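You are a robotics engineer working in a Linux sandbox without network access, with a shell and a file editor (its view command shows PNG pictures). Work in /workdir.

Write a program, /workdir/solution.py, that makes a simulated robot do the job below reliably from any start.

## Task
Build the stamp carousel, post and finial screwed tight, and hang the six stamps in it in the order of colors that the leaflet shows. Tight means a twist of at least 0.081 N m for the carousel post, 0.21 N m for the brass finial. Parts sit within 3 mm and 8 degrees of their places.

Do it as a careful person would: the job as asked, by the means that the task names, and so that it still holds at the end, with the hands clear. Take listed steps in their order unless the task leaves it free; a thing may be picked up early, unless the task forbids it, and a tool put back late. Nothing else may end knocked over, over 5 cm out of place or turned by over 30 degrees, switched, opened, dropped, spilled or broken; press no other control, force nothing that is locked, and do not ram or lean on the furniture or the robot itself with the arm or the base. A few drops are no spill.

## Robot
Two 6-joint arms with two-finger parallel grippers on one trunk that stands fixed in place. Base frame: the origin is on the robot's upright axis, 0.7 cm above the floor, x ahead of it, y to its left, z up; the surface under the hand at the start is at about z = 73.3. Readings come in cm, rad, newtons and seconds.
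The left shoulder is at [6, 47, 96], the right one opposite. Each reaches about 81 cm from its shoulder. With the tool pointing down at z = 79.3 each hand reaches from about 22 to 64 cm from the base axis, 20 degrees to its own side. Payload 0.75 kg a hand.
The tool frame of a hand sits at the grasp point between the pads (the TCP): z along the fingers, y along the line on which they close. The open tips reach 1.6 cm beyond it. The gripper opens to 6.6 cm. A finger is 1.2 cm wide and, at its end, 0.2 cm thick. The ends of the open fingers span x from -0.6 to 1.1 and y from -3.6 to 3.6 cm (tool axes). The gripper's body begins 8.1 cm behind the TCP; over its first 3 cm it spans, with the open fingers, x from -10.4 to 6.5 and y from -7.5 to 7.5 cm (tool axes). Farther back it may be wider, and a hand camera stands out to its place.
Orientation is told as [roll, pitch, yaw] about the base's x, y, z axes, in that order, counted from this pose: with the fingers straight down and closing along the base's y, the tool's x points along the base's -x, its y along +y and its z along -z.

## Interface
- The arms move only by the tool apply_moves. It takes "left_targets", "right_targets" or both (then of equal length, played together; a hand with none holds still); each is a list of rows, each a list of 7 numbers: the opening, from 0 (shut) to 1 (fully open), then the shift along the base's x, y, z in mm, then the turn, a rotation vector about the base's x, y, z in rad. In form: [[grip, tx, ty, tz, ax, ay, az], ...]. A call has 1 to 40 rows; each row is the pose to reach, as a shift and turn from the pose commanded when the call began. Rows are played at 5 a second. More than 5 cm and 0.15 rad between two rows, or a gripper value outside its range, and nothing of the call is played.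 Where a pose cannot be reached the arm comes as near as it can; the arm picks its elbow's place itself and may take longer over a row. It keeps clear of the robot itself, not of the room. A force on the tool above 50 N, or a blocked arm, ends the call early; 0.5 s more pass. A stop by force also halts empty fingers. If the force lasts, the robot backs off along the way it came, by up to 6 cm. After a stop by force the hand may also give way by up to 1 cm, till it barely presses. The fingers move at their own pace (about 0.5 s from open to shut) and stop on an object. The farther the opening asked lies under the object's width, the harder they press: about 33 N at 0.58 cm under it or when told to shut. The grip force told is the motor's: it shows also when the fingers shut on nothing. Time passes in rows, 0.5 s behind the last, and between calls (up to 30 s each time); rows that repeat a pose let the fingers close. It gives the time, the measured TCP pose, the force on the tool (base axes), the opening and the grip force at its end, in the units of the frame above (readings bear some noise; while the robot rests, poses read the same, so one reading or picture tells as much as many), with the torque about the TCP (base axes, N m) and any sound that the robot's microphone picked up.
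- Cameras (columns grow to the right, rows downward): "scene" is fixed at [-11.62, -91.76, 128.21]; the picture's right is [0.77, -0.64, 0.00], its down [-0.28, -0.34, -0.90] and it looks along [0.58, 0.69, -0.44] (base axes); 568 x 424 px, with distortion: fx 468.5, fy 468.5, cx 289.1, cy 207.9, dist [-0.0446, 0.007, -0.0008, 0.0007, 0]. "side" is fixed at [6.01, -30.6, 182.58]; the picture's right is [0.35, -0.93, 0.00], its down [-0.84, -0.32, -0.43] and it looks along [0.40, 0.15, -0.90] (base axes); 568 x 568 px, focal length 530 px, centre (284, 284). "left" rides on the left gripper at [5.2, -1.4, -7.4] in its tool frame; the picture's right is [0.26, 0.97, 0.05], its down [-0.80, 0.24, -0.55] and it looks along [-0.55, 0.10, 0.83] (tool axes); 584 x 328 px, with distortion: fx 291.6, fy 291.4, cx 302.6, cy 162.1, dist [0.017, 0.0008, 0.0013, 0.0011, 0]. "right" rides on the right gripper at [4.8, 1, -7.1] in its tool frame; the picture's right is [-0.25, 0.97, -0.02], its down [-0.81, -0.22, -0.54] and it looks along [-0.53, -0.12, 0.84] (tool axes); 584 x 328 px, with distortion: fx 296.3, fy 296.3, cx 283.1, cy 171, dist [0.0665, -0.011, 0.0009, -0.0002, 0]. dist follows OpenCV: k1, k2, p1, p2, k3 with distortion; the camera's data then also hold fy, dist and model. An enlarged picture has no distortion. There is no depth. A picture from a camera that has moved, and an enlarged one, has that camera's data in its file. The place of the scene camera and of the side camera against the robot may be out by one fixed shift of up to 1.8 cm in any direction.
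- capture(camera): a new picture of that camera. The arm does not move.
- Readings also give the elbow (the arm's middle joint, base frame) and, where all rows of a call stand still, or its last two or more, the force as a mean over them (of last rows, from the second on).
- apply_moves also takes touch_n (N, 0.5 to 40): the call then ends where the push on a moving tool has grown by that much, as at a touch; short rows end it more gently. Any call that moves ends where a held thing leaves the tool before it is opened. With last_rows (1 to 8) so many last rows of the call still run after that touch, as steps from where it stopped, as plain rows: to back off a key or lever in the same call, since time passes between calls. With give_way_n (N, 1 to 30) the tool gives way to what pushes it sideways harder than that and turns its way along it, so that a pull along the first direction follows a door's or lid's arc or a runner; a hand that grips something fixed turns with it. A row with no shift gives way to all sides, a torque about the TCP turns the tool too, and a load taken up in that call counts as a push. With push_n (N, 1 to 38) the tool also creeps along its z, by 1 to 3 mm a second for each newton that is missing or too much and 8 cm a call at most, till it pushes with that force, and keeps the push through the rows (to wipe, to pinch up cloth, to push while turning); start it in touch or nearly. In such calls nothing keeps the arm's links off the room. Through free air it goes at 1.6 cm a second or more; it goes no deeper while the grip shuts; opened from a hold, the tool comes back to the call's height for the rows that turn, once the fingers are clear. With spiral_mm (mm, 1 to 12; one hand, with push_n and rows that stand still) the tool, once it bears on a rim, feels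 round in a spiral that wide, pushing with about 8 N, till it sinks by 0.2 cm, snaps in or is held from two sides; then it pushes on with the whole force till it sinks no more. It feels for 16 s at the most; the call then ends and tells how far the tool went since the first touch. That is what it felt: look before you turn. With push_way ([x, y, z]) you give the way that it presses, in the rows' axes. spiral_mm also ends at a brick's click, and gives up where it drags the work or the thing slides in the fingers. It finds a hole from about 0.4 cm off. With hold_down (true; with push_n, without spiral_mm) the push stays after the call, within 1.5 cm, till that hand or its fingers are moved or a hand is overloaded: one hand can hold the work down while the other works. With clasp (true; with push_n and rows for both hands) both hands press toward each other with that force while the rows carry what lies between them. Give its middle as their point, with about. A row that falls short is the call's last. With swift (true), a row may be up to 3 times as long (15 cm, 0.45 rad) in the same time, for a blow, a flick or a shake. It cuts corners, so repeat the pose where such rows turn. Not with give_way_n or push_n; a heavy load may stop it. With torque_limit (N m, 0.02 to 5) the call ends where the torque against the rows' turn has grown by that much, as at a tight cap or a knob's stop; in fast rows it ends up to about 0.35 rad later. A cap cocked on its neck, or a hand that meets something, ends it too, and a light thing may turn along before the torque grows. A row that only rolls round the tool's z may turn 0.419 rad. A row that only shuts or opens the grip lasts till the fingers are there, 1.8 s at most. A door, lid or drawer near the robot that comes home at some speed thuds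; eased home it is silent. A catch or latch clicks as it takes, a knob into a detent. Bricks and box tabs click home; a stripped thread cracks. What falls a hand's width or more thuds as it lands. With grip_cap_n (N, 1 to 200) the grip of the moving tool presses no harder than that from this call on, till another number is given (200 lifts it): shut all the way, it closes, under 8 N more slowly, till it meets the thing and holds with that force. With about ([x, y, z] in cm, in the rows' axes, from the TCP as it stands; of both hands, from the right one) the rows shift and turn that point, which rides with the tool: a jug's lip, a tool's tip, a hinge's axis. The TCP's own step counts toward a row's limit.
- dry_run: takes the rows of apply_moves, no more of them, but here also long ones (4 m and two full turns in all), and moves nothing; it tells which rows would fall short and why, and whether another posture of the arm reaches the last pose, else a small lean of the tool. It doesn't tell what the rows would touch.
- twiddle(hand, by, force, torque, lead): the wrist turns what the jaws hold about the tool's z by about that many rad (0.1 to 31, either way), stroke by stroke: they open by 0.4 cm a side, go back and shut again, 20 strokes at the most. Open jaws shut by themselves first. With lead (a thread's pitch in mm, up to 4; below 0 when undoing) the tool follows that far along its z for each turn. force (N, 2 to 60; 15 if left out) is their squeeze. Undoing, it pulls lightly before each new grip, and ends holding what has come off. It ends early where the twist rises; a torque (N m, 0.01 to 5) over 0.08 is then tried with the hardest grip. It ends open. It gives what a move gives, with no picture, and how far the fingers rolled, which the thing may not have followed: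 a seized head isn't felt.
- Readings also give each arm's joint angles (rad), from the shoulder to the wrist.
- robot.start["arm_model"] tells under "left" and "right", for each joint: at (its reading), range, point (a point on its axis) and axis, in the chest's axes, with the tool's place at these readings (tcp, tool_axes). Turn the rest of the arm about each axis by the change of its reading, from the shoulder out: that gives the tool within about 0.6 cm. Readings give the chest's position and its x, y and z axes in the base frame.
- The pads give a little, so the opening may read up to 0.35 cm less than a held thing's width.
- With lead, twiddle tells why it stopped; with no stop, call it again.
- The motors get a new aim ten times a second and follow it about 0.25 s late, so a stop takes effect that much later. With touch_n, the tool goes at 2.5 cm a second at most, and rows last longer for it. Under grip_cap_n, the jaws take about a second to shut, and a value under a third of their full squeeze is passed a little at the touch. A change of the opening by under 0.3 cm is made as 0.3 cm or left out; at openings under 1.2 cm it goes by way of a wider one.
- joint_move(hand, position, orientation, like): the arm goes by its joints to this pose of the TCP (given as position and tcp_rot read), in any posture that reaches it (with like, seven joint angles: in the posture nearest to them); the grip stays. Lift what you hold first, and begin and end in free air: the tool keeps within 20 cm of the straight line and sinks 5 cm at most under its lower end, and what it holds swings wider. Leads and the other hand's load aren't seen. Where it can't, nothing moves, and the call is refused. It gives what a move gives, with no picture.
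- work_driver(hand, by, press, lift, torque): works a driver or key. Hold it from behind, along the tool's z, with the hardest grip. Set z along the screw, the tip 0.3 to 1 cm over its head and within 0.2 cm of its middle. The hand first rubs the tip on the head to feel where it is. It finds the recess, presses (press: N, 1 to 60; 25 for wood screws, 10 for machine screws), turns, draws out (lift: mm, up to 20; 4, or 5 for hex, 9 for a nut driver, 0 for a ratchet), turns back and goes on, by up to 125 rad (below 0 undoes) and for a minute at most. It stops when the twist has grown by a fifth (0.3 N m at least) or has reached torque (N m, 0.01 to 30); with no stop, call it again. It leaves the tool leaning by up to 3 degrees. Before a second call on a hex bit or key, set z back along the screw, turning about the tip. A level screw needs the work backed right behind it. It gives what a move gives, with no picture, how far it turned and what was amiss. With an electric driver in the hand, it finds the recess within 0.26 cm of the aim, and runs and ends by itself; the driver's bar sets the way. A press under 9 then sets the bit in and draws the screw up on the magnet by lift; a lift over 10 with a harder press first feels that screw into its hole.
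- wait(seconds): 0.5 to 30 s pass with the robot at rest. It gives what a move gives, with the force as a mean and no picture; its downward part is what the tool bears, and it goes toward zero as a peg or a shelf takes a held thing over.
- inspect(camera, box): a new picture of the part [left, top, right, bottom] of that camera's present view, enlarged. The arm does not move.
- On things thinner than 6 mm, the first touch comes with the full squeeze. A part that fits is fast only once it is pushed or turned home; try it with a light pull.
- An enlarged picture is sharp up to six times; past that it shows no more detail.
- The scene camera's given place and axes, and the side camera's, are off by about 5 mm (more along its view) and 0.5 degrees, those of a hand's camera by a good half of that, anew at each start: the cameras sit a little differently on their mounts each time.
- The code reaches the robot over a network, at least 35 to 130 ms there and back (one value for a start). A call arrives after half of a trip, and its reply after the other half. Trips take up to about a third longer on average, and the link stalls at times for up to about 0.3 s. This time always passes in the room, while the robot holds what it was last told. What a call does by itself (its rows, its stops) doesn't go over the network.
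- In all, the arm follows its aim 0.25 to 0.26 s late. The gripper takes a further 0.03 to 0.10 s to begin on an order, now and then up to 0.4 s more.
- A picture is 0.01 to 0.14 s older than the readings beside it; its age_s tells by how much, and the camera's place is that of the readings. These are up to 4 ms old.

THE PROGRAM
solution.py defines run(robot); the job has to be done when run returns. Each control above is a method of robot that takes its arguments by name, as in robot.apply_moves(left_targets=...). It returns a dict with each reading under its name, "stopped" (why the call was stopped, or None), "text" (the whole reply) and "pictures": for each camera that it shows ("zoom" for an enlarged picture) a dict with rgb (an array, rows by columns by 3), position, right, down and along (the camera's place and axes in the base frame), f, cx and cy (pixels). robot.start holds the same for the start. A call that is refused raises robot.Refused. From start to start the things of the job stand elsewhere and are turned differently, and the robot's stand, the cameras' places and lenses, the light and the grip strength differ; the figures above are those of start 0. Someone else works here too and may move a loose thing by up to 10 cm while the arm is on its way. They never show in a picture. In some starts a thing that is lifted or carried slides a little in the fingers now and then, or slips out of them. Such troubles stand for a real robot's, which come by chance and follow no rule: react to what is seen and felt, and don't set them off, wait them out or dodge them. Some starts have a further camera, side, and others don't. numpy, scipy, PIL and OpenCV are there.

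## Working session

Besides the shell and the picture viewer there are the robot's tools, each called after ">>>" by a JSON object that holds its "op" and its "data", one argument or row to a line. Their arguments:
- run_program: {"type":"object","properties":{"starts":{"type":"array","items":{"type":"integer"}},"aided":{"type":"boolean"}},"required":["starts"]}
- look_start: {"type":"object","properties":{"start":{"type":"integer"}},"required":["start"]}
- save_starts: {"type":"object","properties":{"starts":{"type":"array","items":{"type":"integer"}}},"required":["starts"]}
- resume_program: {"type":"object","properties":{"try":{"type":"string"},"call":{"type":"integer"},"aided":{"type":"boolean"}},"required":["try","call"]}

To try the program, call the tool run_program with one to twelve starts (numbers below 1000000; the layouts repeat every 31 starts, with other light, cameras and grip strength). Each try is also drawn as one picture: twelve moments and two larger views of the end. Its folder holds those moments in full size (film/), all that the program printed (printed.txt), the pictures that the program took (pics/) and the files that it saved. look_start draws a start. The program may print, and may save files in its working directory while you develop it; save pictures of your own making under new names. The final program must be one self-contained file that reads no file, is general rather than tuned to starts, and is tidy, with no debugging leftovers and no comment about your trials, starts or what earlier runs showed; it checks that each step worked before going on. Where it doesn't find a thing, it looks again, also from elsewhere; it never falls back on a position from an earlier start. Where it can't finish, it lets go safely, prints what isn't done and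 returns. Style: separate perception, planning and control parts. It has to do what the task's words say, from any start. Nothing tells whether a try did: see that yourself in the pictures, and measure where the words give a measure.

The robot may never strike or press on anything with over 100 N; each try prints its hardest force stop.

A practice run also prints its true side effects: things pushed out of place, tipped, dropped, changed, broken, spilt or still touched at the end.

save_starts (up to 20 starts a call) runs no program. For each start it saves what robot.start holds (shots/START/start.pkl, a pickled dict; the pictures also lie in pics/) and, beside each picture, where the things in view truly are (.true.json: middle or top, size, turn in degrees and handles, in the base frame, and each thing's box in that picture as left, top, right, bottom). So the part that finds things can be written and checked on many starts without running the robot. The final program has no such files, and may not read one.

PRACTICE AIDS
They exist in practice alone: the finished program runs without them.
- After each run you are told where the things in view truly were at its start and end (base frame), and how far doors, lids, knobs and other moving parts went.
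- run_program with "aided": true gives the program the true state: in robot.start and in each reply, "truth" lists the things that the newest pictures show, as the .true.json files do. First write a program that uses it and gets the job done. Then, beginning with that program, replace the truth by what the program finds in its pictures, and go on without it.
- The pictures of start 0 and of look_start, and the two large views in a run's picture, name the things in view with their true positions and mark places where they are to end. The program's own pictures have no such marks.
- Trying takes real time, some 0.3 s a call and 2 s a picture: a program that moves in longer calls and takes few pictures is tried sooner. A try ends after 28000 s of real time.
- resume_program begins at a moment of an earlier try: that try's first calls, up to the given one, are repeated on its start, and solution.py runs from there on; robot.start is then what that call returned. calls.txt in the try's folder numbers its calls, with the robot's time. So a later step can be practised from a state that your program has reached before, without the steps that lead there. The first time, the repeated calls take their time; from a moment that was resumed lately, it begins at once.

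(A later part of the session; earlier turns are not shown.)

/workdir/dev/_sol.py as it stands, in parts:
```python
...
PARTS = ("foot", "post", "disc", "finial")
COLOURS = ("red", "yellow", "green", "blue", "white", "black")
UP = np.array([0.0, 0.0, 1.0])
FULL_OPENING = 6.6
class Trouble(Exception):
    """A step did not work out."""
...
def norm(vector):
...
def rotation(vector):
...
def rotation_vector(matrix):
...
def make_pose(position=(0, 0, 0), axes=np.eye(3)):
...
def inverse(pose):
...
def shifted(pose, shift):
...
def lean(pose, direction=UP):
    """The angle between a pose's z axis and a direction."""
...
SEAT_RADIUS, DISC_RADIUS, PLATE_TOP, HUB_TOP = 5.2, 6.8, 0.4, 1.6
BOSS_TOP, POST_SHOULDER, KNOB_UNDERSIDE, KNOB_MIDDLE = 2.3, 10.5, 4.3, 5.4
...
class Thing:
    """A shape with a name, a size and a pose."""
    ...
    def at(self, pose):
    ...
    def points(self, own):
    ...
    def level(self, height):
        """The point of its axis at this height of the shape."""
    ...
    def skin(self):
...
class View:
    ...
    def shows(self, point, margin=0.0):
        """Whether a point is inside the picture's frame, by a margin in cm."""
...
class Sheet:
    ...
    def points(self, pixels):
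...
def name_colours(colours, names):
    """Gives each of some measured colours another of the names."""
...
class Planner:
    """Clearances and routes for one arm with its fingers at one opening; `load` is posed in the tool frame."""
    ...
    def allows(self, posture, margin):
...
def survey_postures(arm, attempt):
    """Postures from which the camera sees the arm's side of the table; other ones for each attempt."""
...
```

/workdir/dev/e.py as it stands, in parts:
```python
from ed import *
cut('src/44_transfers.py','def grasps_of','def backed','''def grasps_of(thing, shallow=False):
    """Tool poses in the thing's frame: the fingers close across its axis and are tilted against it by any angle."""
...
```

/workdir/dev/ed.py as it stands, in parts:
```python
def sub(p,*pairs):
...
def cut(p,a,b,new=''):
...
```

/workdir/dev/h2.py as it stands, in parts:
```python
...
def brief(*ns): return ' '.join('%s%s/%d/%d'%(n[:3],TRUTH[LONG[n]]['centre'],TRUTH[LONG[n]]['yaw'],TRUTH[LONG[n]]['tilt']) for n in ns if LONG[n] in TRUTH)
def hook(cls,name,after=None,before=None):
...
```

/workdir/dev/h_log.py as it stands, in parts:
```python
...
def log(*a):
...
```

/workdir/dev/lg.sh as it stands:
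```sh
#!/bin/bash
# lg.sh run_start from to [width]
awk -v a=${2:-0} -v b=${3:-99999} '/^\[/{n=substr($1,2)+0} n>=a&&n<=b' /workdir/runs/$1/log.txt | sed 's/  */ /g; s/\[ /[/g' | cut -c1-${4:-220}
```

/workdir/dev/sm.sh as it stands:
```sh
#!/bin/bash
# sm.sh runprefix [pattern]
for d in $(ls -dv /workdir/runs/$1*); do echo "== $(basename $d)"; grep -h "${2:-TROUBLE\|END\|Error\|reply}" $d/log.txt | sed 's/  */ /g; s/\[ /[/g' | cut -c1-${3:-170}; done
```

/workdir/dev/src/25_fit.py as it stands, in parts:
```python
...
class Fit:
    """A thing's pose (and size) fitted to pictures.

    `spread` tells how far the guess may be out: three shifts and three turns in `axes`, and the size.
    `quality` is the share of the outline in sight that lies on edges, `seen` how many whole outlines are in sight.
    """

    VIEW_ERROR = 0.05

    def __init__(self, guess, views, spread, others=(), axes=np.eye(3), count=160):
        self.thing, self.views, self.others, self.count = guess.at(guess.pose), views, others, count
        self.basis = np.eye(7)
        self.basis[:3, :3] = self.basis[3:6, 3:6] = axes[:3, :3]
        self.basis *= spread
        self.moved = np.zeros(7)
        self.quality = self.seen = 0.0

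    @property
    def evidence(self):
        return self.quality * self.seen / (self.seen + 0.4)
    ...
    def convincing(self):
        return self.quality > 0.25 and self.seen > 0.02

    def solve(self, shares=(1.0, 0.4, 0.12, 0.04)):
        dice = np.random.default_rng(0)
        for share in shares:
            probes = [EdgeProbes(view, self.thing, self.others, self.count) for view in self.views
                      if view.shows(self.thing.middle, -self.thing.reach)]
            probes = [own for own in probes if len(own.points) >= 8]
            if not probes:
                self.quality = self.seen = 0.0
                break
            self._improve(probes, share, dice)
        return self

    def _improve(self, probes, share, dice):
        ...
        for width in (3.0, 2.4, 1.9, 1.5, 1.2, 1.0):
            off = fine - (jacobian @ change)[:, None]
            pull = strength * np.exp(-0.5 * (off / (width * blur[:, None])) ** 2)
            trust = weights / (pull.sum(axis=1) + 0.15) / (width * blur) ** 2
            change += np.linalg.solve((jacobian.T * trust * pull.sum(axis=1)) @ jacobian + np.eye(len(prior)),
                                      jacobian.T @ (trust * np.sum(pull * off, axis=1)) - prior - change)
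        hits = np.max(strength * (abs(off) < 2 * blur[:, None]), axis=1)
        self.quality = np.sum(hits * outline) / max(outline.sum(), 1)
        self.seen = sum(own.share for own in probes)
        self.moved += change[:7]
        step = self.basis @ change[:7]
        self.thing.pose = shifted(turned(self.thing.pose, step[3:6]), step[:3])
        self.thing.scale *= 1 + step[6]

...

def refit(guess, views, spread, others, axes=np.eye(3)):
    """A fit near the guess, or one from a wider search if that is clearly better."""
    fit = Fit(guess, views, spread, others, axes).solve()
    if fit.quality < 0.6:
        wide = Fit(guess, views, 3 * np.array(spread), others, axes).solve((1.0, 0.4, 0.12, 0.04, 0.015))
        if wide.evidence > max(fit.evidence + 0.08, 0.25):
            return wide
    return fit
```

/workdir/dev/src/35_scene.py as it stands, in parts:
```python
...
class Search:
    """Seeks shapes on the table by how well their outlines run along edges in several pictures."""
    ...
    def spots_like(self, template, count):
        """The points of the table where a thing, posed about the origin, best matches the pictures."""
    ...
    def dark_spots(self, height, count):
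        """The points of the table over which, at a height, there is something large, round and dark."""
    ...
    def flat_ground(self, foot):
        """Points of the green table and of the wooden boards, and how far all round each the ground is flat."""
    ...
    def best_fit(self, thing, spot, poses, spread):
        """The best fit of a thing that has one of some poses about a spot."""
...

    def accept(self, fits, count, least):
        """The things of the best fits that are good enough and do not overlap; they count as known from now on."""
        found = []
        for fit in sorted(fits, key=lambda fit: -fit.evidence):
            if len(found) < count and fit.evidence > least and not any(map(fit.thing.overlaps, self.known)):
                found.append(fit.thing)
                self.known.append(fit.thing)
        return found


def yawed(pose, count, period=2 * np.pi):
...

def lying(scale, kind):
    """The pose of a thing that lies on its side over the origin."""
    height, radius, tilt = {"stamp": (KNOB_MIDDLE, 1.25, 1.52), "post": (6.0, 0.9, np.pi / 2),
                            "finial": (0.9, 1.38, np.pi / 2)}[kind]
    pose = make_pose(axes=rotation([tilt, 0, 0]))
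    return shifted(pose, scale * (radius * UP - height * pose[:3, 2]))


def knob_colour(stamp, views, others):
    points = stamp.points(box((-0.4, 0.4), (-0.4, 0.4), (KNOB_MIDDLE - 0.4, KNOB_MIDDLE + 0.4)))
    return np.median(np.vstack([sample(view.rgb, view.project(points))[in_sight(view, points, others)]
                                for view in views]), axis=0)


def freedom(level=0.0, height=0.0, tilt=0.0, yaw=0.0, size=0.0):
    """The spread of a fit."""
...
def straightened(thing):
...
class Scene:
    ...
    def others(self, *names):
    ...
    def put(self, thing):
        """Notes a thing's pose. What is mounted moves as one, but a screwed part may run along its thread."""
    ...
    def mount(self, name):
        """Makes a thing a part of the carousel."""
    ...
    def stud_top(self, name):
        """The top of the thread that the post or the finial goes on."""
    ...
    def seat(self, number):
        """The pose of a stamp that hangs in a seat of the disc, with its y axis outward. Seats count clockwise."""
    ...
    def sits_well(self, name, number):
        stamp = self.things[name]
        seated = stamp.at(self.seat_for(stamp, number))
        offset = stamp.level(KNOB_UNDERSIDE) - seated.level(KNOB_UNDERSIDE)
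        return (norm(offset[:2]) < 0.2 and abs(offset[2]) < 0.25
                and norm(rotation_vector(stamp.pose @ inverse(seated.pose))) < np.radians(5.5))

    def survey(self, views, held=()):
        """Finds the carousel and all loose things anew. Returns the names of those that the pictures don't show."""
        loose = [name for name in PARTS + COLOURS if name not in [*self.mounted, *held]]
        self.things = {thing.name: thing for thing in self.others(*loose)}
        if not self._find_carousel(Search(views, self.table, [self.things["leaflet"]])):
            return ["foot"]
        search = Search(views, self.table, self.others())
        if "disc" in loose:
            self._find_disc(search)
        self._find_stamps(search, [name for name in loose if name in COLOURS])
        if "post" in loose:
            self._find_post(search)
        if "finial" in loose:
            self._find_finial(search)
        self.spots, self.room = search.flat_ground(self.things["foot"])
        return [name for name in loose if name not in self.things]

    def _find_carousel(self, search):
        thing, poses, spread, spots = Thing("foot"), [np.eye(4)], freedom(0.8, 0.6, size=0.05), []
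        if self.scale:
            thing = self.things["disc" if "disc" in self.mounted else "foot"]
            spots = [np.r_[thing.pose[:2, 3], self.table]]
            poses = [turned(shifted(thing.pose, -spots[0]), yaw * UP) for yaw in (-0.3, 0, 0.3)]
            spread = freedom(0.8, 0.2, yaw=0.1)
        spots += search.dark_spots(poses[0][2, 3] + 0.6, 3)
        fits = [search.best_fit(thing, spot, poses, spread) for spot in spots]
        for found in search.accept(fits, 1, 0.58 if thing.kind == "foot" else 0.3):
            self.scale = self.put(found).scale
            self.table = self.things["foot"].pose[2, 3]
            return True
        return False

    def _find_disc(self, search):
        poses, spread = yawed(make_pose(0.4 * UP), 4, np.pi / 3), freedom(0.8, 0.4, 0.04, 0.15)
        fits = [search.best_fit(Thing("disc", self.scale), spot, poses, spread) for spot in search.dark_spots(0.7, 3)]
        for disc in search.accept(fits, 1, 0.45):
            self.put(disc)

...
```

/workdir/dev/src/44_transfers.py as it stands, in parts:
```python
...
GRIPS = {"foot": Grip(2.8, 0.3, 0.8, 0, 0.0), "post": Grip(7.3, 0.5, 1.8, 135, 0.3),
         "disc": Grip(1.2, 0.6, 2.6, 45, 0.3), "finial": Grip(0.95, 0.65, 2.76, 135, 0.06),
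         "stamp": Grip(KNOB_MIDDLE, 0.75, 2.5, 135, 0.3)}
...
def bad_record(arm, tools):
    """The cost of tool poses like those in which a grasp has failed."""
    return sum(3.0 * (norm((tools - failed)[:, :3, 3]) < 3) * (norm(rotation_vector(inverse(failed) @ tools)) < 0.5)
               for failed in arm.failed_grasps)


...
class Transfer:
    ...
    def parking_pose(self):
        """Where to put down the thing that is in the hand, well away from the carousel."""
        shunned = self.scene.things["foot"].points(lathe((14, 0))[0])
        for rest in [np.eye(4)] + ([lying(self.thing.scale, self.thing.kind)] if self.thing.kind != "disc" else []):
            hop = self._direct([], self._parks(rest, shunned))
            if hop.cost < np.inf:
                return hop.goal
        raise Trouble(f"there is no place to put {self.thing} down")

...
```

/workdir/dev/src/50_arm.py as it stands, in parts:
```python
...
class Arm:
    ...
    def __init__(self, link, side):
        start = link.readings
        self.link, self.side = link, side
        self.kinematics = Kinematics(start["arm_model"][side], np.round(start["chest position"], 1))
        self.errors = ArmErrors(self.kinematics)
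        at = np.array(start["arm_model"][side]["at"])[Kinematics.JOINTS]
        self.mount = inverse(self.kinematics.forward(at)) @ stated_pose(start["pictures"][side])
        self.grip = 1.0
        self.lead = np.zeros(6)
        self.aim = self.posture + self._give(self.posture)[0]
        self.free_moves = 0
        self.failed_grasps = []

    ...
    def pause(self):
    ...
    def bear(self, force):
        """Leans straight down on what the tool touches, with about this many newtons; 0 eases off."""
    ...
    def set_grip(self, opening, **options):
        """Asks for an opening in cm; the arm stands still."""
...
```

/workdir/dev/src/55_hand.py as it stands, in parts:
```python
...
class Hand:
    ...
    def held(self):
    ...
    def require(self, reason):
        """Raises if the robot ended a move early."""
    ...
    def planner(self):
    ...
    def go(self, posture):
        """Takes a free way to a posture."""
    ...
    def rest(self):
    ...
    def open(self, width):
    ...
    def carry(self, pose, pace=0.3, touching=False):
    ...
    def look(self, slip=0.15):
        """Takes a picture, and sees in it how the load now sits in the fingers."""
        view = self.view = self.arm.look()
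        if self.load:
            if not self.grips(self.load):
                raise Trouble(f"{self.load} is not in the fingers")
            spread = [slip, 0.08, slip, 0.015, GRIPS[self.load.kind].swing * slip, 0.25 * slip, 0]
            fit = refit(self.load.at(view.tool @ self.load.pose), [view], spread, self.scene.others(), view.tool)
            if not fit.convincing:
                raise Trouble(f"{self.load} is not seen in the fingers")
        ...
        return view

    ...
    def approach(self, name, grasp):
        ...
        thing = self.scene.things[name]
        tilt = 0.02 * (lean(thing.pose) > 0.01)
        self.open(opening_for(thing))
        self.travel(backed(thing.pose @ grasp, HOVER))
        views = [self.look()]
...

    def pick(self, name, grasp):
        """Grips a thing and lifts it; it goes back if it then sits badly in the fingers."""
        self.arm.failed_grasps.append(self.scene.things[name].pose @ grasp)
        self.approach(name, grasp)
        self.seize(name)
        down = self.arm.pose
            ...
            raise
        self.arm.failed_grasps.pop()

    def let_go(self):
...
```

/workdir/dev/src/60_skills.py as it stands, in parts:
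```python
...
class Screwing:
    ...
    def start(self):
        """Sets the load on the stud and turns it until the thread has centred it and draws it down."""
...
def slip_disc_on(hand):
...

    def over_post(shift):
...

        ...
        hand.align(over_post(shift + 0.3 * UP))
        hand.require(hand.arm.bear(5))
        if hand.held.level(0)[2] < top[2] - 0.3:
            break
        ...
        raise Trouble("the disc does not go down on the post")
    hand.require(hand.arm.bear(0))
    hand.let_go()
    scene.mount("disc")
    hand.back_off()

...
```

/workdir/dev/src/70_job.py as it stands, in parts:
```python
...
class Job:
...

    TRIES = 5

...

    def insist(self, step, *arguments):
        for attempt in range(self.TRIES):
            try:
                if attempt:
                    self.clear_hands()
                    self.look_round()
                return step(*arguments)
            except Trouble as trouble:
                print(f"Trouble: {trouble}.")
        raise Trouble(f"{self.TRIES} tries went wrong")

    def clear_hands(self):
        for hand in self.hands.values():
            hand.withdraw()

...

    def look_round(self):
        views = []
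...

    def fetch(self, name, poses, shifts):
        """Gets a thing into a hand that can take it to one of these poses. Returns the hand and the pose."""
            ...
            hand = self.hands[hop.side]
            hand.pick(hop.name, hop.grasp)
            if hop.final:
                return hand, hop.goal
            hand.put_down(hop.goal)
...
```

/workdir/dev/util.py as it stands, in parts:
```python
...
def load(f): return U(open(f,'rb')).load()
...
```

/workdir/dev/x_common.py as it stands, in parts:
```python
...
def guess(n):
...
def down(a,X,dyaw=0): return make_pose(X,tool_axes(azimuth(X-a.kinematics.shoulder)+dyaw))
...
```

View /workdir/view/a.png

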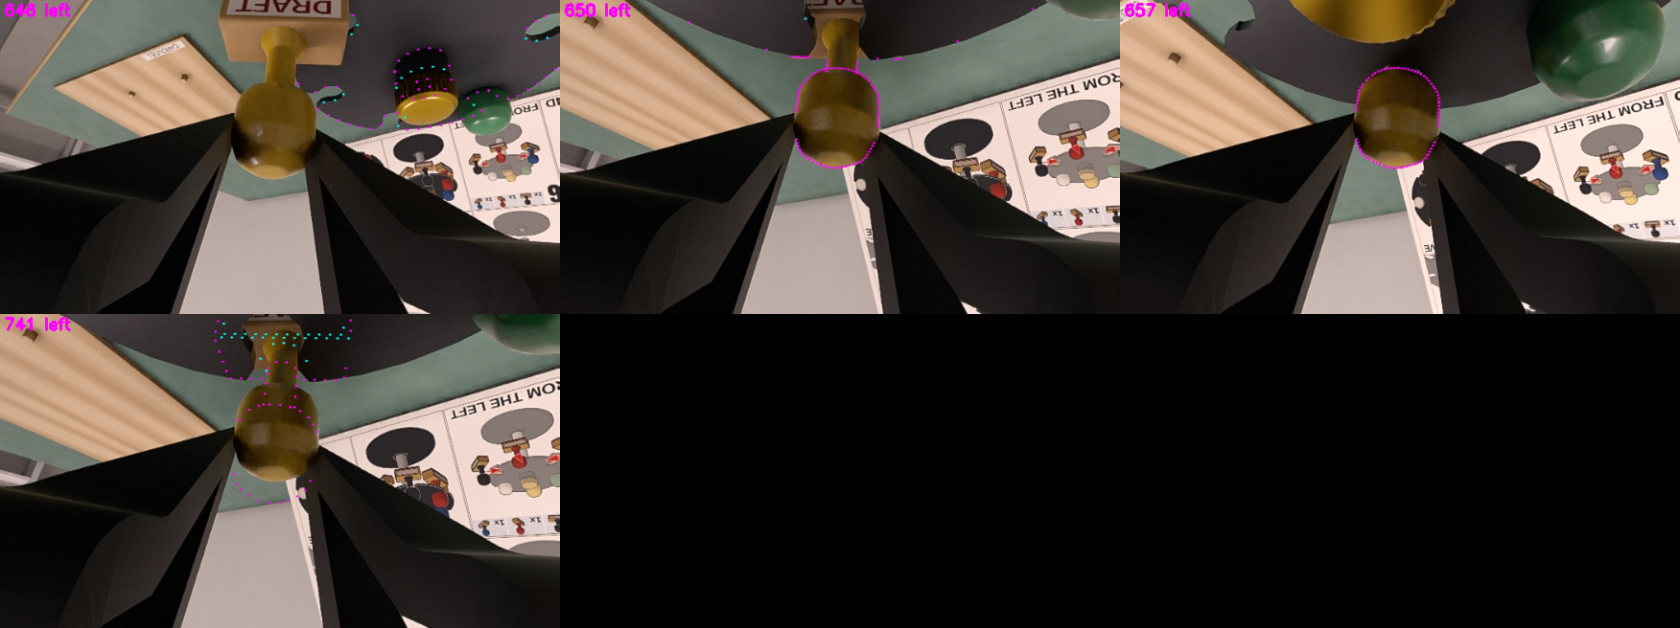

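```bash
cd /workdir/dev && ./lg.sh 030_start0 400 440 170 | grep -v "settle\|accept\| red \|black\|white\|green\|blue\|yellow\|leaflet\| go " | head -42; ./lg.sh 030_start0 575 680 170 | grep "foot\|post\|bear\|STEP"; sed -n 45,67p src/20_views.py
```

```text
[403] fit q0.92 s0.6 disc p[53.21 -54.12 73.7 ] lean[0.2 0.16] yaw29 s0.995 d [0.7 0.1 -1.3] vsT [-4 0 -2] Tyaw -151 tilt 0
[404] move err [-0.1 -0.3 1.6] right p[53.55 -54.33 79.05] lean[-0.33 -0.19] F[1.6 0. 4.5] M[0.07 0.32 0.01] w4.09 g0
[405] move err [-0.5 -0.8 1. ] right p[53.49 -54.39 75.99] lean[-0.36 -0.17] F[0.6 0.2 5.6] M[0.01 0.31 0.05] w4.09 g0
[407] fit q0.86 s1.0 disc p[53.24 -54.14 73.68] lean[0.2 0.16] yaw29 s0.995 d [0.3 -0.1 -0.2] vsT [-4 0 -2] Tyaw -151 tilt 0
[408] shut -0.05 right p[53.53 -54.41 75.95] lean[-0.23 -0.18] F[6.6 0.3 7.6] M[-0.19 0.61 0. ] w2.54 g33
[409] move err [-0.6 0. -1.2] right p[53.47 -54.41 80.83] lean[-0.49 -0.13] F[-0.1 0.2 -9.4] M[-0.12 -0.31 0.02] w2.54 g32
[411] fit q0.84 s0.4 disc p[53.13 -54.15 78.17] lean[0.74 -0.04] yaw25 s0.995 d [0.3 0.5 -3.9] vsT [-4 -1 -2] Tyaw -155 tilt 0
[411] in hand [0.39 0.06 1.46] [-0.2 -0. -57.3] w 2.51
[413] move err [-0.4 -0.1 0.4] right p[30.09 -9.59 91.93] lean[0.13 0.33] F[1.2 0.4 5.1] M[-0.23 0.2 0.02] w2.48 g33
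[415] fit q0.81 s0.4 disc p[29.87 -9.89 89.23] lean[-0.01 -0.04] yaw116 s0.995 d [-0. 0. -0.2] vsT [-3 -1 -2] Tyaw -64 tilt 0
[415] in hand [0.38 0.07 1.48] [-0.3 0. -57.3] w 2.48
[416] move err [-0.3 0.5 -0.3] right p[30.11 -9.52 91.19] lean[0.1 0.29] F[1.6 2.4 3.4] M[-0.24 0.21 0.02] w2.48 g33
[425] bear 5 moved [-0.1 -0.3 -5.7] right p[30.13 -9.56 90.65] lean[-0.51 -0.69] F[-2.1 -4.7 1.3] M[-0.08 0.12 -0.01] w2.48 g33
[426] move err [-0.5 -0.2 -0.3] right p[30.28 -9.6 91.88] lean[-0.06 0.1 ] F[1.1 1.7 -8.3] M[0.13 -0.11 -0.02] w2.48 g33
[428] fit q0.82 s0.4 disc p[30.07 -9.92 89.18] lean[0.15 0.08] yaw116 s0.995 d [0.1 -0. -0. ] vsT [-3 -1 -1] Tyaw -64 tilt 0
[428] in hand [0.38 0.06 1.49] [-0.2 0. -57.3] w 2.48
[429] move err [0.2 -0.3 -0.4] right p[30.35 -9.61 91.17] lean[-0.07 0.23] F[1.8 0.5 5.4] M[-0.22 0.23 -0.02] w2.48 g33
[430] bear 5 moved [-0. -0.2 -1.6] right p[30.34 -9.62 91.02] lean[-0.13 0.14] F[-5.5 -9.4 7.4] M[0.25 -0.17 -0.03] w2.48 g33
[431] move err [0.2 -0.4 -2. ] right p[30.25 -9.44 91.71] lean[-0.24 0.01] F[2.1 0.2 -9.3] M[0.23 -0.23 0.04] w2.48 g32
[433] fit q0.81 s0.4 disc p[29.97 -9.76 89.03] lean[0.28 0.33] yaw116 s0.995 d [-0.2 0. 0. ] vsT [-3 -2 -2] Tyaw -64 tilt 0
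[433] in hand [0.38 0.08 1.48] [-0.3 0. -57.3] w 2.48
[434] move err [-1.1 0.1 -0.2] right p[30.13 -9.4 91.19] lean[0.15 0.39] F[1. 1.5 4.6] M[-0.2 0.31 0. ] w2.48 g33
[440] bear 5 moved [-0.1 -0. -2.9] right p[30.26 -9.38 91.02] lean[-0.26 -0.11] F[-1.2 -1.8 8.5] M[0.07 0.03 -0.02] w2.48 g34
[586] bear 0 moved [0.1 0.4 0.3] right p[45.29 -29.16 75.86] lean[0.51 0.27] F[-8.8 -4.1 -2.1] M[0.1 -0.31 0.07] w2.48 g33
[635] accept 1 foot [0.73 0.73 0.23 0.12]
 foot p[29.92 -9.89 73.27] lean[-0. 0.] yaw-20 s0.995 vsT [-4 -2 0] Tyaw -67 tilt 0 
 post p[29.92 -9.89 75.53] lean[-0. 0.] yaw-74 s0.995 vsT [-4 -2 -2] Tyaw -167 tilt 0 
[653] bear 5 moved [-0. 0.2 -6.3] right p[30.11 -9.64 90.16] lean[-0.33 -0.38] F[0. -2.4 3.5] M[-0.17 0.14 0.03] w2.54 g33
[656] bear 0 moved [0.2 0.3 0.1] right p[30.13 -9.56 88.29] lean[0.22 0.23] F[1.3 1.1 -1.8] M[-0.12 0. 0. ] w2.54 g33
[660] STEP screw the finial tight cpu 53
        self.tool = camera @ inverse(self.mount)
        self.pose = camera @ self.errors.seat
        self.eye = self.pose[:3, 3]

    def imagined(self, tool):
        """The same camera, with what the hand carries, at another pose of the tool."""
        view, motion = copy.copy(self), tool @ inverse(self.tool)
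        view.tool, view.pose, view.eye = tool, motion @ self.pose, place(motion, self.eye)
        view.carried = [thing.at(motion @ thing.pose) for thing in self.carried]
        return view

    def project(self, points):
        local = (points - self.eye) @ self.pose[:3, :3]
        return local[..., :2] / np.maximum(local[..., 2:], 0.2) * self.focal + self.centre

    def rays(self, pixels):
        flat = (pixels - self.centre) / self.focal
        return unit(flat @ self.pose[:3, :2].T + self.pose[:3, 2])

    def on_plane(self, pixels, point, normal=UP):
        rays = self.rays(pixels)
        return self.eye + rays * ((point - self.eye) @ normal / (rays @ normal))[..., None]
```

```bash
cd /workdir/dev && cat > e1.py <<'EOF'
from ed import *
p='src/25_fit.py'
sub(p,('''                      if view.shows(self.thing.middle, -self.thing.reach)]''','''                      if any(view.shows(point, -self.thing.reach / 2) for point in self.thing.skin[::25])]'''),
('''    `quality` is the share of the outline in sight that lies on edges, `seen` how many whole outlines are in sight.
''','''    `quality` is the share of the outline in sight that lies on edges, `seen` how many whole outlines are in sight.
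    `gone` tells that the newest picture should show the thing there and does not.
'''),
('''        self.quality = self.seen = 0.0

    @property
    def evidence''','''        self.quality, self.seen, self.gone = 0.0, 0.0, False

    @property
    def evidence'''),
("return self.quality > 0.25 and self.seen > 0.02","return self.quality > 0.25 and self.seen > 0.02 and not self.gone"),
('''        self.seen = sum(own.share for own in probes)
''','''        self.seen, newest = sum(own.share for own in probes), probes[-1]
        self.gone = newest.share > 0.15 and hits[-len(newest.outline):] @ newest.outline < 0.2 * newest.outline.sum()
'''))
cut(p,"def refit",None,'''def refit(guess, views, spread, others, axes=np.eye(3), sinkings=()):
    """A fit near the guess; or, if that is clearly better, one from a wider search or from lower down."""
    fit = Fit(guess, views, spread, others, axes).solve()
    if fit.quality > 0.6:
        return fit
    rivals = [Fit(guess, views, 3 * np.array(spread), others, axes).solve((1.0, 0.4, 0.12, 0.04, 0.015))]
    rivals += [Fit(guess.at(shifted(guess.pose, -down * UP)), views, spread, others, axes).solve() for down in sinkings]
    rival = max(rivals, key=lambda own: own.evidence)
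    return rival if rival.quality > max(fit.quality + 0.12, 0.4) and rival.evidence > fit.evidence else fit


''')
p='src/35_scene.py'
cut(p,"def lying(","def knob_colour",'''def resting(thing, tilt, roll=0.0):
    """The pose of a thing that rests on the ground with its axis tilted, with its grip over the origin."""
    thing = thing.at(make_pose(axes=rotation([tilt, 0, 0]) @ rotation(roll * UP)))
    lowest = thing.points(thing.shape.solid.corners)[:, 2].min()
    return shifted(thing.pose, -np.r_[thing.level(GRIPS[thing.kind].height)[:2], lowest])


def lying(thing):
    return resting(thing, 1.52 if thing.kind == "stamp" else np.pi / 2)


''')
cut(p,"    def survey(self","    def _find_carousel",'''    def survey(self, views, thorough):
        """Finds the carousel and all loose things anew; if thorough, in odd poses, too. Returns what is not seen."""
        if not self._find_carousel(Search(views, self.table, [self.things["leaflet"]])):
            return ["foot"]
        loose = [name for name in PARTS + COLOURS if name not in self.mounted]
        self.things = {thing.name: thing for thing in self.others(*loose)}
        search = Search(views, self.table, self.others())
        if "disc" in loose:
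            self._find_disc(search, thorough)
        self._find_stamps(search, thorough, [name for name in loose if name in COLOURS])
        if "post" in loose:
            self._find_post(search, thorough)
        if "finial" in loose:
            self._find_finial(search, thorough)
        self.spots, self.room = search.flat_ground(self.things["foot"])
        return [name for name in loose if name not in self.things]

''')
cut(p,"    def _find_disc",None,'''    def _find_disc(self, search, thorough):
        disc, poses = Thing("disc", self.scale), yawed(np.eye(4), 4, np.pi / 3)
        spots = [spot + 0.4 * UP for spot in search.dark_spots(0.7, 3)]
        fits = [search.best_fit(disc, spot, poses, freedom(0.8, 0.4, 0.04, 0.15)) for spot in spots]
        if thorough:
            spots.append(self.things["foot"].level(BOSS_TOP + POST_SHOULDER + 0.5))
            fits += [search.best_fit(disc, spot + 0.5 * UP, poses, freedom(1.2, 0.8, 0.15, 0.15)) for spot in spots]
        for found in search.accept(fits, 1, 0.42):
            self.put(found)

    def _find_stamps(self, search, thorough, colours):
        stamp, fits = Thing(COLOURS[0], self.scale), []
        kinds = [(0.3, yawed(np.eye(4), 4, np.pi), freedom(0.3, 0.4, yaw=0.35)),
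                 (0.3, yawed(lying(stamp), 12), freedom(0.4, 0.3, 0.03, 0.25))]
        if thorough:
            askew = [pose for tilt, roll in ((1.25, 0), (1.8, 0), (1.75, np.pi / 2))
                     for pose in yawed(resting(stamp, tilt, roll), 12)]
            kinds += [(1.2, kinds[0][1], freedom(0.4, 0.4, 0.15, 0.35)), (0.3, askew, freedom(0.5, 0.5, 0.15, 0.25)),
                      (0.3, askew[::-1], freedom(0.5, 0.5, 0.15, 0.25))]
            if "disc" in self.mounted:
                fits += [search.best_fit(stamp, np.zeros(3), [self.seat(number)], freedom(0.4, 0.15, 0.03, 0.2))
                         for number in range(6)]
        for height, poses, spread in kinds:
            knob = Thing("knob", self.scale, make_pose(stamp.at(poses[0]).level(KNOB_MIDDLE)
                                                       + (height - KNOB_MIDDLE * self.scale) * UP))
            fits += [search.best_fit(stamp, spot + height * UP, poses, spread)
                     for spot in search.spots_like(knob, len(colours) + 2)]
        found = search.accept(fits, len(colours), 0.36)
        if found:
            seen = [knob_colour(own, search.views, [other for other in search.known if other is not own])
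                    for own in found]
            for name, own in zip(name_colours(seen, colours), found):
                self.put(Thing(name, self.scale, own.pose))

    def _find_post(self, search, thorough):
        post = Thing("post", self.scale)
        fits = search.fits_for(post, [make_pose(0.4 * UP)], freedom(0.3, 0.4), 3)
        if thorough:
            fits.append(search.best_fit(post, self.stud_top("post") - 0.3 * UP, [np.eye(4)], freedom(0.2, 0.2, 0.03)))
            for pose in yawed(shifted(lying(post), 0.3 * UP), 18, np.pi):
                fits += search.fits_for(post, yawed(pose, 2), freedom(0.7, 0.4, 0.05, 0.08), 2)
        for found in search.accept(fits, 1, 0.38):
            self.put(found)

    def _find_finial(self, search, thorough):
        finial, spread, heights = Thing("finial", self.scale), freedom(0.3, 0.4, 0.25), [0.4]
        fits = search.fits_for(finial, [make_pose(0.4 * UP)], spread, 3)
        if thorough:
            if "disc" in self.mounted:
                fits.append(search.best_fit(finial, self.stud_top("finial") - 0.3 * UP, [np.eye(4)], spread))
                heights.append(self.things["disc"].level(PLATE_TOP)[2] - self.table)
            for height, pose in itertools.product(heights, yawed(lying(finial), 6, np.pi)):
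                fits += search.fits_for(finial, yawed(shifted(pose, height * UP), 2), freedom(0.3, 0.4, 0.05, 0.25), 2)
            for height in heights:
                poses = [make_pose(height * UP), shifted(resting(finial, np.pi), height * UP)]
                fits += search.fits_for(finial, poses, spread, 3)
        for found in search.accept(fits, 1, 0.42):
            self.put(found if lean(found.pose) > 0.25 else straightened(found))


''')
sub(p,('''    def accept(self''','''    def fits_for(self, thing, poses, spread, count):
        """The best fits at the spots that look most like the thing in the first of the poses."""
        return [self.best_fit(thing, spot, poses, spread) for spot in self.spots_like(thing.at(poses[0]), count)]

    def accept(self'''),("norm(offset[:2]) < 0.2 and abs(offset[2]) < 0.25","norm(offset[:2]) < 0.23 and abs(offset[2]) < 0.3"))
p='src/44_transfers.py'
sub(p,("lying(self.thing.scale, self.thing.kind)","lying(self.thing)"),
('''in which a grasp has failed."""
    return sum(3.0 * (norm((tools - failed)[:, :3, 3]) < 3) * (norm(rotation_vector(inverse(failed) @ tools)) < 0.5)
               for failed in arm.failed_grasps)''','''that the present step has tried before."""
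    return sum(1.5 * (norm((tools - tried)[:, :3, 3]) < 3) * (norm(rotation_vector(inverse(tried) @ tools)) < 0.5)
               for tried in arm.tried)'''))
sub('src/50_arm.py',("self.failed_grasps = []","self.tried = []"))
p='src/55_hand.py'
sub(p,("        self.arm.failed_grasps.append(self.scene.things[name].pose @ grasp)\n",""),("        self.arm.failed_grasps.pop()\n",""),
("        tilt = 0.02 * (lean(thing.pose) > 0.01)\n","        tilt = 0.03 * (lean(thing.pose) > 0.01)\n        self.arm.tried.append(thing.pose @ grasp)\n"),
("            fit = refit(self.load.at(view.tool @ self.load.pose), [view], spread, self.scene.others(), view.tool)\n",
"""            guess = self.load.at(view.tool @ self.load.pose)
            fit = refit(guess, [view], spread, self.scene.others(), view.tool, sinkings=(0.35, 0.7))
"""))
p='src/60_skills.py'
cut(p,"        hand.require(hand.arm.bear(5))\n        if hand.held","    hand.require(hand.arm.bear(0))\n    hand.let_go()\n    scene.mount(\"disc\")",'''        hand.carry(over_post(shift - 1.0 * UP), 0.1, touching=True)
        if hand.held.level(0)[2] < top[2] - 0.55:
            break
    else:
        raise Trouble("the disc does not find the post")
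    shoulder, here = scene.things["post"].level(POST_SHOULDER)[2], straightened(hand.held).pose
    hand.carry(shifted(here, (shoulder - 0.8 - here[2, 3]) * UP), 0.1, touching=True)
    if not -0.55 < hand.held.level(0)[2] - shoulder < 0.4:
        raise Trouble("the disc does not come to rest on the post's shoulder")
''')
p='src/70_job.py'
cut(p,"    def insist","    def clear_hands",'''    def insist(self, step, *arguments):
        for arm in self.arms:
            arm.tried.clear()
        for attempt in range(self.TRIES):
            try:
                if attempt:
                    self.clear_hands()
                    self.look_round(attempt)
                return step(*arguments)
            except Trouble as trouble:
                print(f"Trouble: {trouble}.")
        raise Trouble(f"{self.TRIES} tries went wrong")

''')
cut(p,"    def look_round","    def fetch",'''    def look_round(self, attempt=0):
        """Finds everything anew; looks from more places, and for odd poses, if something is lost or in doubt."""
        scene, views = self.scene, []
        doubtful = attempt > 1 or (attempt and any(name not in scene.things for name in PARTS + COLOURS))
        for turn in range(3):
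            for hand in self.hands.values():
                hand.open(FULL_OPENING)
                for posture in survey_postures(hand.arm, max(attempt - 1, 0) + turn):
                    if hand.planner().allows(posture, Planner.MARGIN):
                        hand.go(posture)
                        views.append(hand.look())
                hand.rest()
            missing = scene.survey(views, thorough=doubtful or turn > 0)
            if not missing:
                return
        raise Trouble("not found: " + ", ".join(str(Thing(name)) for name in missing))

''')
sub(p,("            hand.pick(hop.name, hop.grasp)\n","            hand.pick(hop.name, hop.grasp)\n            hand.arm.tried.append(hop.goal @ hop.grasp)\n"),("TRIES = 5","TRIES = 7"))
EOF
python3 e1.py && cat > h_drop.py <<'EOF'

# practice only: let each thing fall once
import re
_seed=int(re.search(r'start(\d+)',os.getcwd()).group(1));_dice=np.random.default_rng(_seed+int(os.path.basename(os.getcwd())[:3])*100)
_plan={n:int(_dice.integers(1,5)) for n in ('post','finial','disc')+tuple(_dice.permutation(COLOURS)[:3])}
def _drop(r,b,h,*a,**k):
    if h.load and h.load.name in _plan:
        _plan[h.load.name]-=1
        if _plan[h.load.name]==0:
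            n=h.load.name;log('DROP',n,h.held.pose[:3,3]);h.arm.set_grip(h.arm.opening+.6);h.arm.pause();h.arm.set_grip(0);h.arm.look();log('DROPPED',brief(n))
            raise Trouble('the held thing left the tool')
hook(Hand,'move',_drop);hook(Hand,'go',_drop)
EOF
./build.sh h_log.py h2.py h_drop.py; cat t11.py; cat util.py | head -30
```

```text
2367 /workdir/solution.py
from util import *
cv2.setNumThreads(1)
for n in list(map(int,sys.argv[1:])) or STARTS:
    c,S,T,A=data(n);A=A or data(0)[3];t0=time.time();o,L=read_leaflet(c);sc=Scene(L);m=sc.survey(S)
    pickle.dump((o,{k:(t.name,t.scale,t.pose) for k,t in sc.things.items()},{k:v for k,v in sc.__dict__.items() if k!='things'}),open('/tmp/sc%d.pkl'%n,'wb'))
    print(n,'%.0fs'%(time.time()-t0),m,' '.join('%s %.1f/%d'%(k[:3],norm(t.middle-truthpose(T,k)),np.degrees(lean(t.pose))-T[LONG[k]]['tilt']) for k,t in sc.things.items() if k in LONG))
import sys,pickle,glob,os,types,time
src=''.join(open(f).read() for f in sorted(glob.glob('/workdir/dev/src/*.py')))
open('/workdir/dev/_sol.py','w').write(src) if (not os.path.exists('/workdir/dev/_sol.py') or open('/workdir/dev/_sol.py').read()!=src) else None
sys.path.insert(0,'/workdir/dev')
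import _sol
from _sol import *
from mont import mont
np.set_printoptions(precision=2,suppress=True,linewidth=200)
class U(pickle.Unpickler):
    def find_class(s,m,n): return getattr(_sol,n) if m.startswith('<') else super().find_class(m,n)
def load(f): return U(open(f,'rb')).load()
def bgr(v): return cv2.cvtColor(v.rgb,cv2.COLOR_RGB2BGR)
def draw(v,things,im=None,k=1,col=(255,0,255)):
    v.carried=[]
    im=cv2.resize(bgr(v),None,fx=k,fy=k,interpolation=cv2.INTER_CUBIC) if im is None else im
    for t in things:
        if t.pose is None or not v.shows(t.middle,-t.reach): continue
        p=EdgeProbes(v,t,[o for o in things if o is not t and o.pose is not None],200)
        for u,o in zip(p.pixels,p.outline): cv2.circle(im,tuple(np.round(((u+.5)*k-.5)*16).astype(int)),10,col if o else (255,255,0),-1,cv2.LINE_AA,4)
    return im
def crop(v,things,t,px=400,f=1.15):
    v.carried=[]
    u=v.project(t.middle);h=f*t.reach*v.focal[0]/norm(t.middle-v.eye);k=px/(2*h)
    M=np.array([[k,0,px/2-k*u[0]],[0,k,px/2-k*u[1]]]);im=cv2.warpAffine(bgr(v),M,(px,px),flags=cv2.INTER_CUBIC)
    for t in things:
        if t.pose is None or not v.shows(t.middle,-t.reach): continue
        p=EdgeProbes(v,t,[o for o in things if o is not t and o.pose is not None],200)
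        for x,o in zip(p.pixels,p.outline): cv2.circle(im,tuple(np.round((M@np.r_[x,1])*16).astype(int)),14,(255,0,255) if o else (255,255,0),-1,cv2.LINE_AA,4)
    return im
NAMES={'carousel foot':'foot','carousel post':'post','stamp holder disc':'disc','brass finial':'finial',**{c+' office stamp':c for c in COLOURS}}
```

>>> {"op": "run_program", "data": {
  "starts": [7,8,10,12],
  "aided": true
}}

```text
start 7: the program ran to its end; ended at 722 s after 418 calls; force stops 1, the hardest at 56 N; side effects: sc post is still touched; picture: runs/031_start7/film.png
truly, at the start (base frame, cm): carousel foot middle [45.1, -2.2, 76.2], turned 99.0 degrees; stamp holder disc middle [47.4, -36.3, 76.0], turned 83.0 degrees; red office stamp middle [36.1, 9.7, 78.6], turned 137.0 degrees; yellow office stamp middle [40.9, 15.3, 78.6], turned 162.0 degrees; green office stamp middle [56.0, 32.1, 77.9], turned -90.0 degrees; blue office stamp middle [47.2, 28.0, 78.6], turned -99.0 degrees; white office stamp middle [42.6, 9.1, 78.6], turned 173.0 degrees; black office stamp middle [28.6, 31.0, 78.6], turned 150.0 degrees; carousel post middle [31.9, -37.1, 81.5], turned 172.0 degrees; brass finial middle [33.2, -53.8, 76.2], turned -176.0 degrees; stamp board middle [36.6, 19.6, 75.0], turned -91.0 degrees; carousel leaflet middle [69.3, -9.4, 87.9], turned -91.0 degrees; carousel board middle [40.3, -47.1, 75.4], turned -92.0 degrees
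truly, at the end (base frame, cm): carousel foot middle [30.5, -0.5, 76.2], turned 86.0 degrees; stamp holder disc middle [47.4, -36.3, 76.0], turned 83.0 degrees; red office stamp middle [38.9, 23.2, 78.6], turned 136.0 degrees; yellow office stamp middle [40.6, 14.5, 78.6], turned 162.0 degrees; green office stamp middle [56.0, 32.1, 77.9], turned -90.0 degrees; blue office stamp middle [47.0, 27.5, 78.6], turned -99.0 degrees; white office stamp middle [42.3, 8.3, 78.6], turned 176.0 degrees; black office stamp middle [28.5, 34.7, 75.8], turned 177.0 degrees; carousel post middle [11.8, -3.8, 17.8], turned 103.0 degrees; brass finial middle [33.2, -53.8, 76.2], turned -176.0 degrees; carousel board middle [40.3, -47.1, 75.4], turned -92.0 degrees; stamp board middle [36.3, 18.8, 75.0], turned -91.0 degrees
Trouble: the held thing left the tool.
Trouble: the fingers missed the post.
Trouble: the fingers missed the post.
  return _methods._mean(a, axis=axis, dtype=dtype,
  ret = um.true_divide(
ERR

start 8: the program ran to its end; ended at 2187 s after 1556 calls; force stops 1, the hardest at 50 N; side effects: none; picture: runs/031_start8/film.png
truly, at the start (base frame, cm): carousel foot middle [45.3, -6.8, 76.1], turned -94.0 degrees; stamp holder disc middle [51.8, -37.4, 75.7], turned 89.0 degrees; red office stamp middle [57.2, 28.2, 77.8], turned 97.0 degrees; yellow office stamp middle [31.9, 20.9, 77.8], turned -167.0 degrees; green office stamp middle [42.4, 41.0, 77.8], turned 79.0 degrees; blue office stamp middle [42.7, 25.3, 78.3], turned -116.0 degrees; white office stamp middle [44.8, 8.7, 77.8], turned -37.0 degrees; black office stamp middle [51.0, 21.2, 78.3], turned 168.0 degrees; carousel post middle [27.3, -28.6, 81.1], turned -97.0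 degrees; brass finial middle [37.3, -29.2, 76.1], turned 49.0 degrees; stamp board middle [45.0, 27.2, 74.9], turned -93.0 degrees; carousel leaflet middle [68.6, -4.9, 87.9], turned -101.0 degrees; carousel board middle [36.7, -37.4, 75.3], turned -92.0 degrees
truly, at the end (base frame, cm): carousel foot middle [32.0, -6.5, 76.1], turned 100.0 degrees; stamp holder disc middle [32.1, -6.5, 87.3], turned 122.0 degrees; red office stamp middle [57.2, 28.2, 77.8], turned 97.0 degrees; yellow office stamp middle [31.9, 20.9, 77.8], turned -167.0 degrees; green office stamp middle [42.4, 41.0, 77.8], turned 79.0 degrees; blue office stamp middle [42.7, 25.3, 78.3], turned -116.0 degrees; white office stamp middle [44.8, 8.7, 77.8], turned -37.0 degrees; black office stamp middle [51.0, 21.2, 78.3], turned 168.0 degrees; carousel post middle [32.0, -6.5, 82.8], turned 37.0 degrees; brass finial middle [39.1, -27.0, 76.1], turned 45.0 degrees; carousel board middle [37.9, -35.0, 75.3], turned -96.0 degrees; stamp board middle [45.0, 27.2, 74.9], turned -93.0 degrees
Trouble: the held thing left the tool.
Trouble: there is no way to take hold of the foot.
Trouble: the foot is not where it was seen.
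Trouble: the fingers missed the post.
Trouble: the held thing left the tool.
Trouble: not found: the foot.
Trouble: not found: the foot.
Trouble: not found: the foot.
Trouble: not found: the foot.
Trouble: not found: the foot.
Trouble: not found: the foot.
Stopped: 7 tries went wrong.
left: ['put the disc on', 'screw the finial tight', 'hang the green stamp', 'hang the yellow stamp', 'hang the red stamp', 'hang the black stamp', 'hang the white stamp', 'hang the blue stamp']

start 10: the program ran to its end; ended at 479 s after 289 calls; force stops 0; side effects: none; picture: runs/031_start10/film.png
truly, at the start (base frame, cm): carousel foot middle [48.2, -6.3, 76.0], turned -5.0 degrees; stamp holder disc middle [43.6, -39.7, 75.8], turned 85.0 degrees; white office stamp middle [43.4, 9.4, 75.6], turned 12.0 degrees; yellow office stamp middle [39.0, 15.1, 78.2], turned -120.0 degrees; green office stamp middle [61.6, 29.5, 77.6], turned -120.0 degrees; blue office stamp middle [62.1, 37.6, 77.6], turned -173.0 degrees; red office stamp middle [31.5, 26.1, 77.6], turned -7.0 degrees; black office stamp middle [62.0, 18.1, 77.6], turned -95.0 degrees; carousel post middle [35.4, -25.0, 80.9], turned 125.0 degrees; brass finial middle [61.1, -32.4, 75.4], turned 68.0 degrees; stamp board middle [47.0, 24.8, 74.8], turned -87.0 degrees
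truly, at the end (base frame, cm): carousel foot middle [36.2, -6.8, 76.0], turned -10.0 degrees; stamp holder disc middle [43.6, -39.7, 75.8], turned 85.0 degrees; white office stamp middle [43.4, 9.4, 75.6], turned 12.0 degrees; yellow office stamp middle [39.0, 15.1, 78.2], turned -120.0 degrees; green office stamp middle [61.6, 29.5, 77.6], turned -120.0 degrees; blue office stamp middle [62.1, 37.6, 77.6], turned -173.0 degrees; red office stamp middle [31.5, 26.1, 77.6], turned -7.0 degrees; black office stamp middle [62.0, 18.1, 77.6], turned -95.0 degrees; carousel post middle [36.2, -6.8, 83.0], turned -71.0 degrees; brass finial middle [61.1, -32.4, 75.4], turned 68.0 degrees; carousel board middle [45.1, -32.4, 75.2], turned -90.0 degrees; stamp board middle [47.0, 24.8, 74.8], turned -87.0 degrees
Trouble: the held thing left the tool.
Trouble: there is no way to take hold of the foot.
Trouble: there is no way to take hold of the foot.
  return _methods._mean(a, axis=axis, dtype=dtype,
  ret = um.true_divide(
ERR

start 12: the program ran to its end; ended at 631 s after 370 calls; force stops 1, the hardest at 50 N; side effects: none; picture: runs/031_start12/film.png
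truly, at the start (base frame, cm): carousel foot middle [42.3, -21.0, 76.1], turned 20.0 degrees; stamp holder disc middle [53.0, -41.9, 76.0], turned 160.0 degrees; red office stamp middle [43.0, 29.9, 77.8], turned -155.0 degrees; yellow office stamp middle [50.9, 12.0, 78.4], turned 138.0 degrees; green office stamp middle [31.2, 11.7, 77.8], turned -30.0 degrees; blue office stamp middle [60.2, 16.1, 77.8], turned -87.0 degrees; white office stamp middle [59.5, 7.3, 77.8], turned -39.0 degrees; black office stamp middle [31.4, 3.0, 77.8], turned 112.0 degrees; carousel post middle [40.2, -38.8, 81.1], turned -49.0 degrees; brass finial middle [44.0, -53.2, 76.1], turned -47.0 degrees; stamp board middle [46.2, 14.9, 75.0], turned -94.0 degrees; carousel board middle [45.2, -46.7, 75.4], turned -95.0 degrees; carousel leaflet middle [75.3, -11.1, 88.0], turned -84.0 degrees
truly, at the end (base frame, cm): carousel foot middle [38.2, -9.9, 76.1], turned 17.0 degrees; stamp holder disc middle [53.0, -41.9, 76.0], turned 160.0 degrees; red office stamp middle [43.0, 29.9, 77.8], turned -155.0 degrees; yellow office stamp middle [50.9, 12.0, 78.4], turned 138.0 degrees; green office stamp middle [31.2, 11.7, 77.8], turned -30.0 degrees; blue office stamp middle [60.2, 16.1, 77.8], turned -87.0 degrees; white office stamp middle [59.5, 7.3, 77.8], turned -39.0 degrees; black office stamp middle [31.4, 3.0, 77.8], turned 112.0 degrees; carousel post middle [38.2, -9.9, 83.4], turned 121.0 degrees; brass finial middle [44.0, -53.2, 76.1], turned -47.0 degrees; carousel board middle [45.2, -46.7, 75.4], turned -95.0 degrees
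Trouble: the right arm stopped: stopped in row 14 (right hand): the force on the tool passed its limit at 50 N (the readings are from after the stop); the commanded pose is now the measured one.
Trouble: the held thing left the tool.
Trouble: there is no way to take hold of the foot.
  return _methods._mean(a, axis=axis, dtype=dtype,
  ret = um.true_divide(
ERR
```

```bash
cd /workdir/dev && ./sm.sh 031 "TROUBLE\|END\|Error\|DROP" 130 | grep -v "held thing left"
```

```text
== 031_start7
[144] DROP post [31.25 -5.4 81.96]
[149] DROPPED pos[11.8, -3.8, 17.8]/102/149
[232] TROUBLE the fingers missed the post
[367] TROUBLE the fingers missed the post
 r=job.run();log('END',r);print('left:',r)
ValueError: matrix contains invalid numeric entries
== 031_start8
[152] DROP post [32.81 -5.79 78.04]
[157] DROPPED pos[32.7, -6.0, 83.3]/71/1
[266] TROUBLE there is no way to take hold of the foot
[320] TROUBLE the foot is not where it was seen
[445] TROUBLE the fingers missed the post
[743] DROP disc [32.05 -6.38 92.2 ]
[748] DROPPED dis[32.1, -6.5, 87.3]/122/0
[884] TROUBLE not found: the foot
[1018] TROUBLE not found: the foot
[1152] TROUBLE not found: the foot
[1286] TROUBLE not found: the foot
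[1420] TROUBLE not found: the foot
[1554] TROUBLE not found: the foot
[1554] TROUBLE 7 tries went wrong
[1556] END ['put the disc on', 'screw the finial tight', 'hang the green stamp', 'hang the yellow stamp', 'hang the red stamp', 'h
== 031_start10
[144] DROP post [36.17 -6.63 81.58]
[149] DROPPED pos[36.2, -6.8, 83.0]/-71/0
[197] TROUBLE there is no way to take hold of the foot
[243] TROUBLE there is no way to take hold of the foot
 r=job.run();log('END',r);print('left:',r)
ValueError: matrix contains invalid numeric entries
== 031_start12
[126] TROUBLE the right arm stopped: stopped in row 14 (right hand): the force on the tool passed its limit at 50 N (the readings 
[227] DROP post [38.35 -9.79 81.98]
[232] DROPPED pos[38.2, -9.9, 83.4]/121/0
[324] TROUBLE there is no way to take hold of the foot
 r=job.run();log('END',r);print('left:',r)
ValueError: matrix contains invalid numeric entries
```

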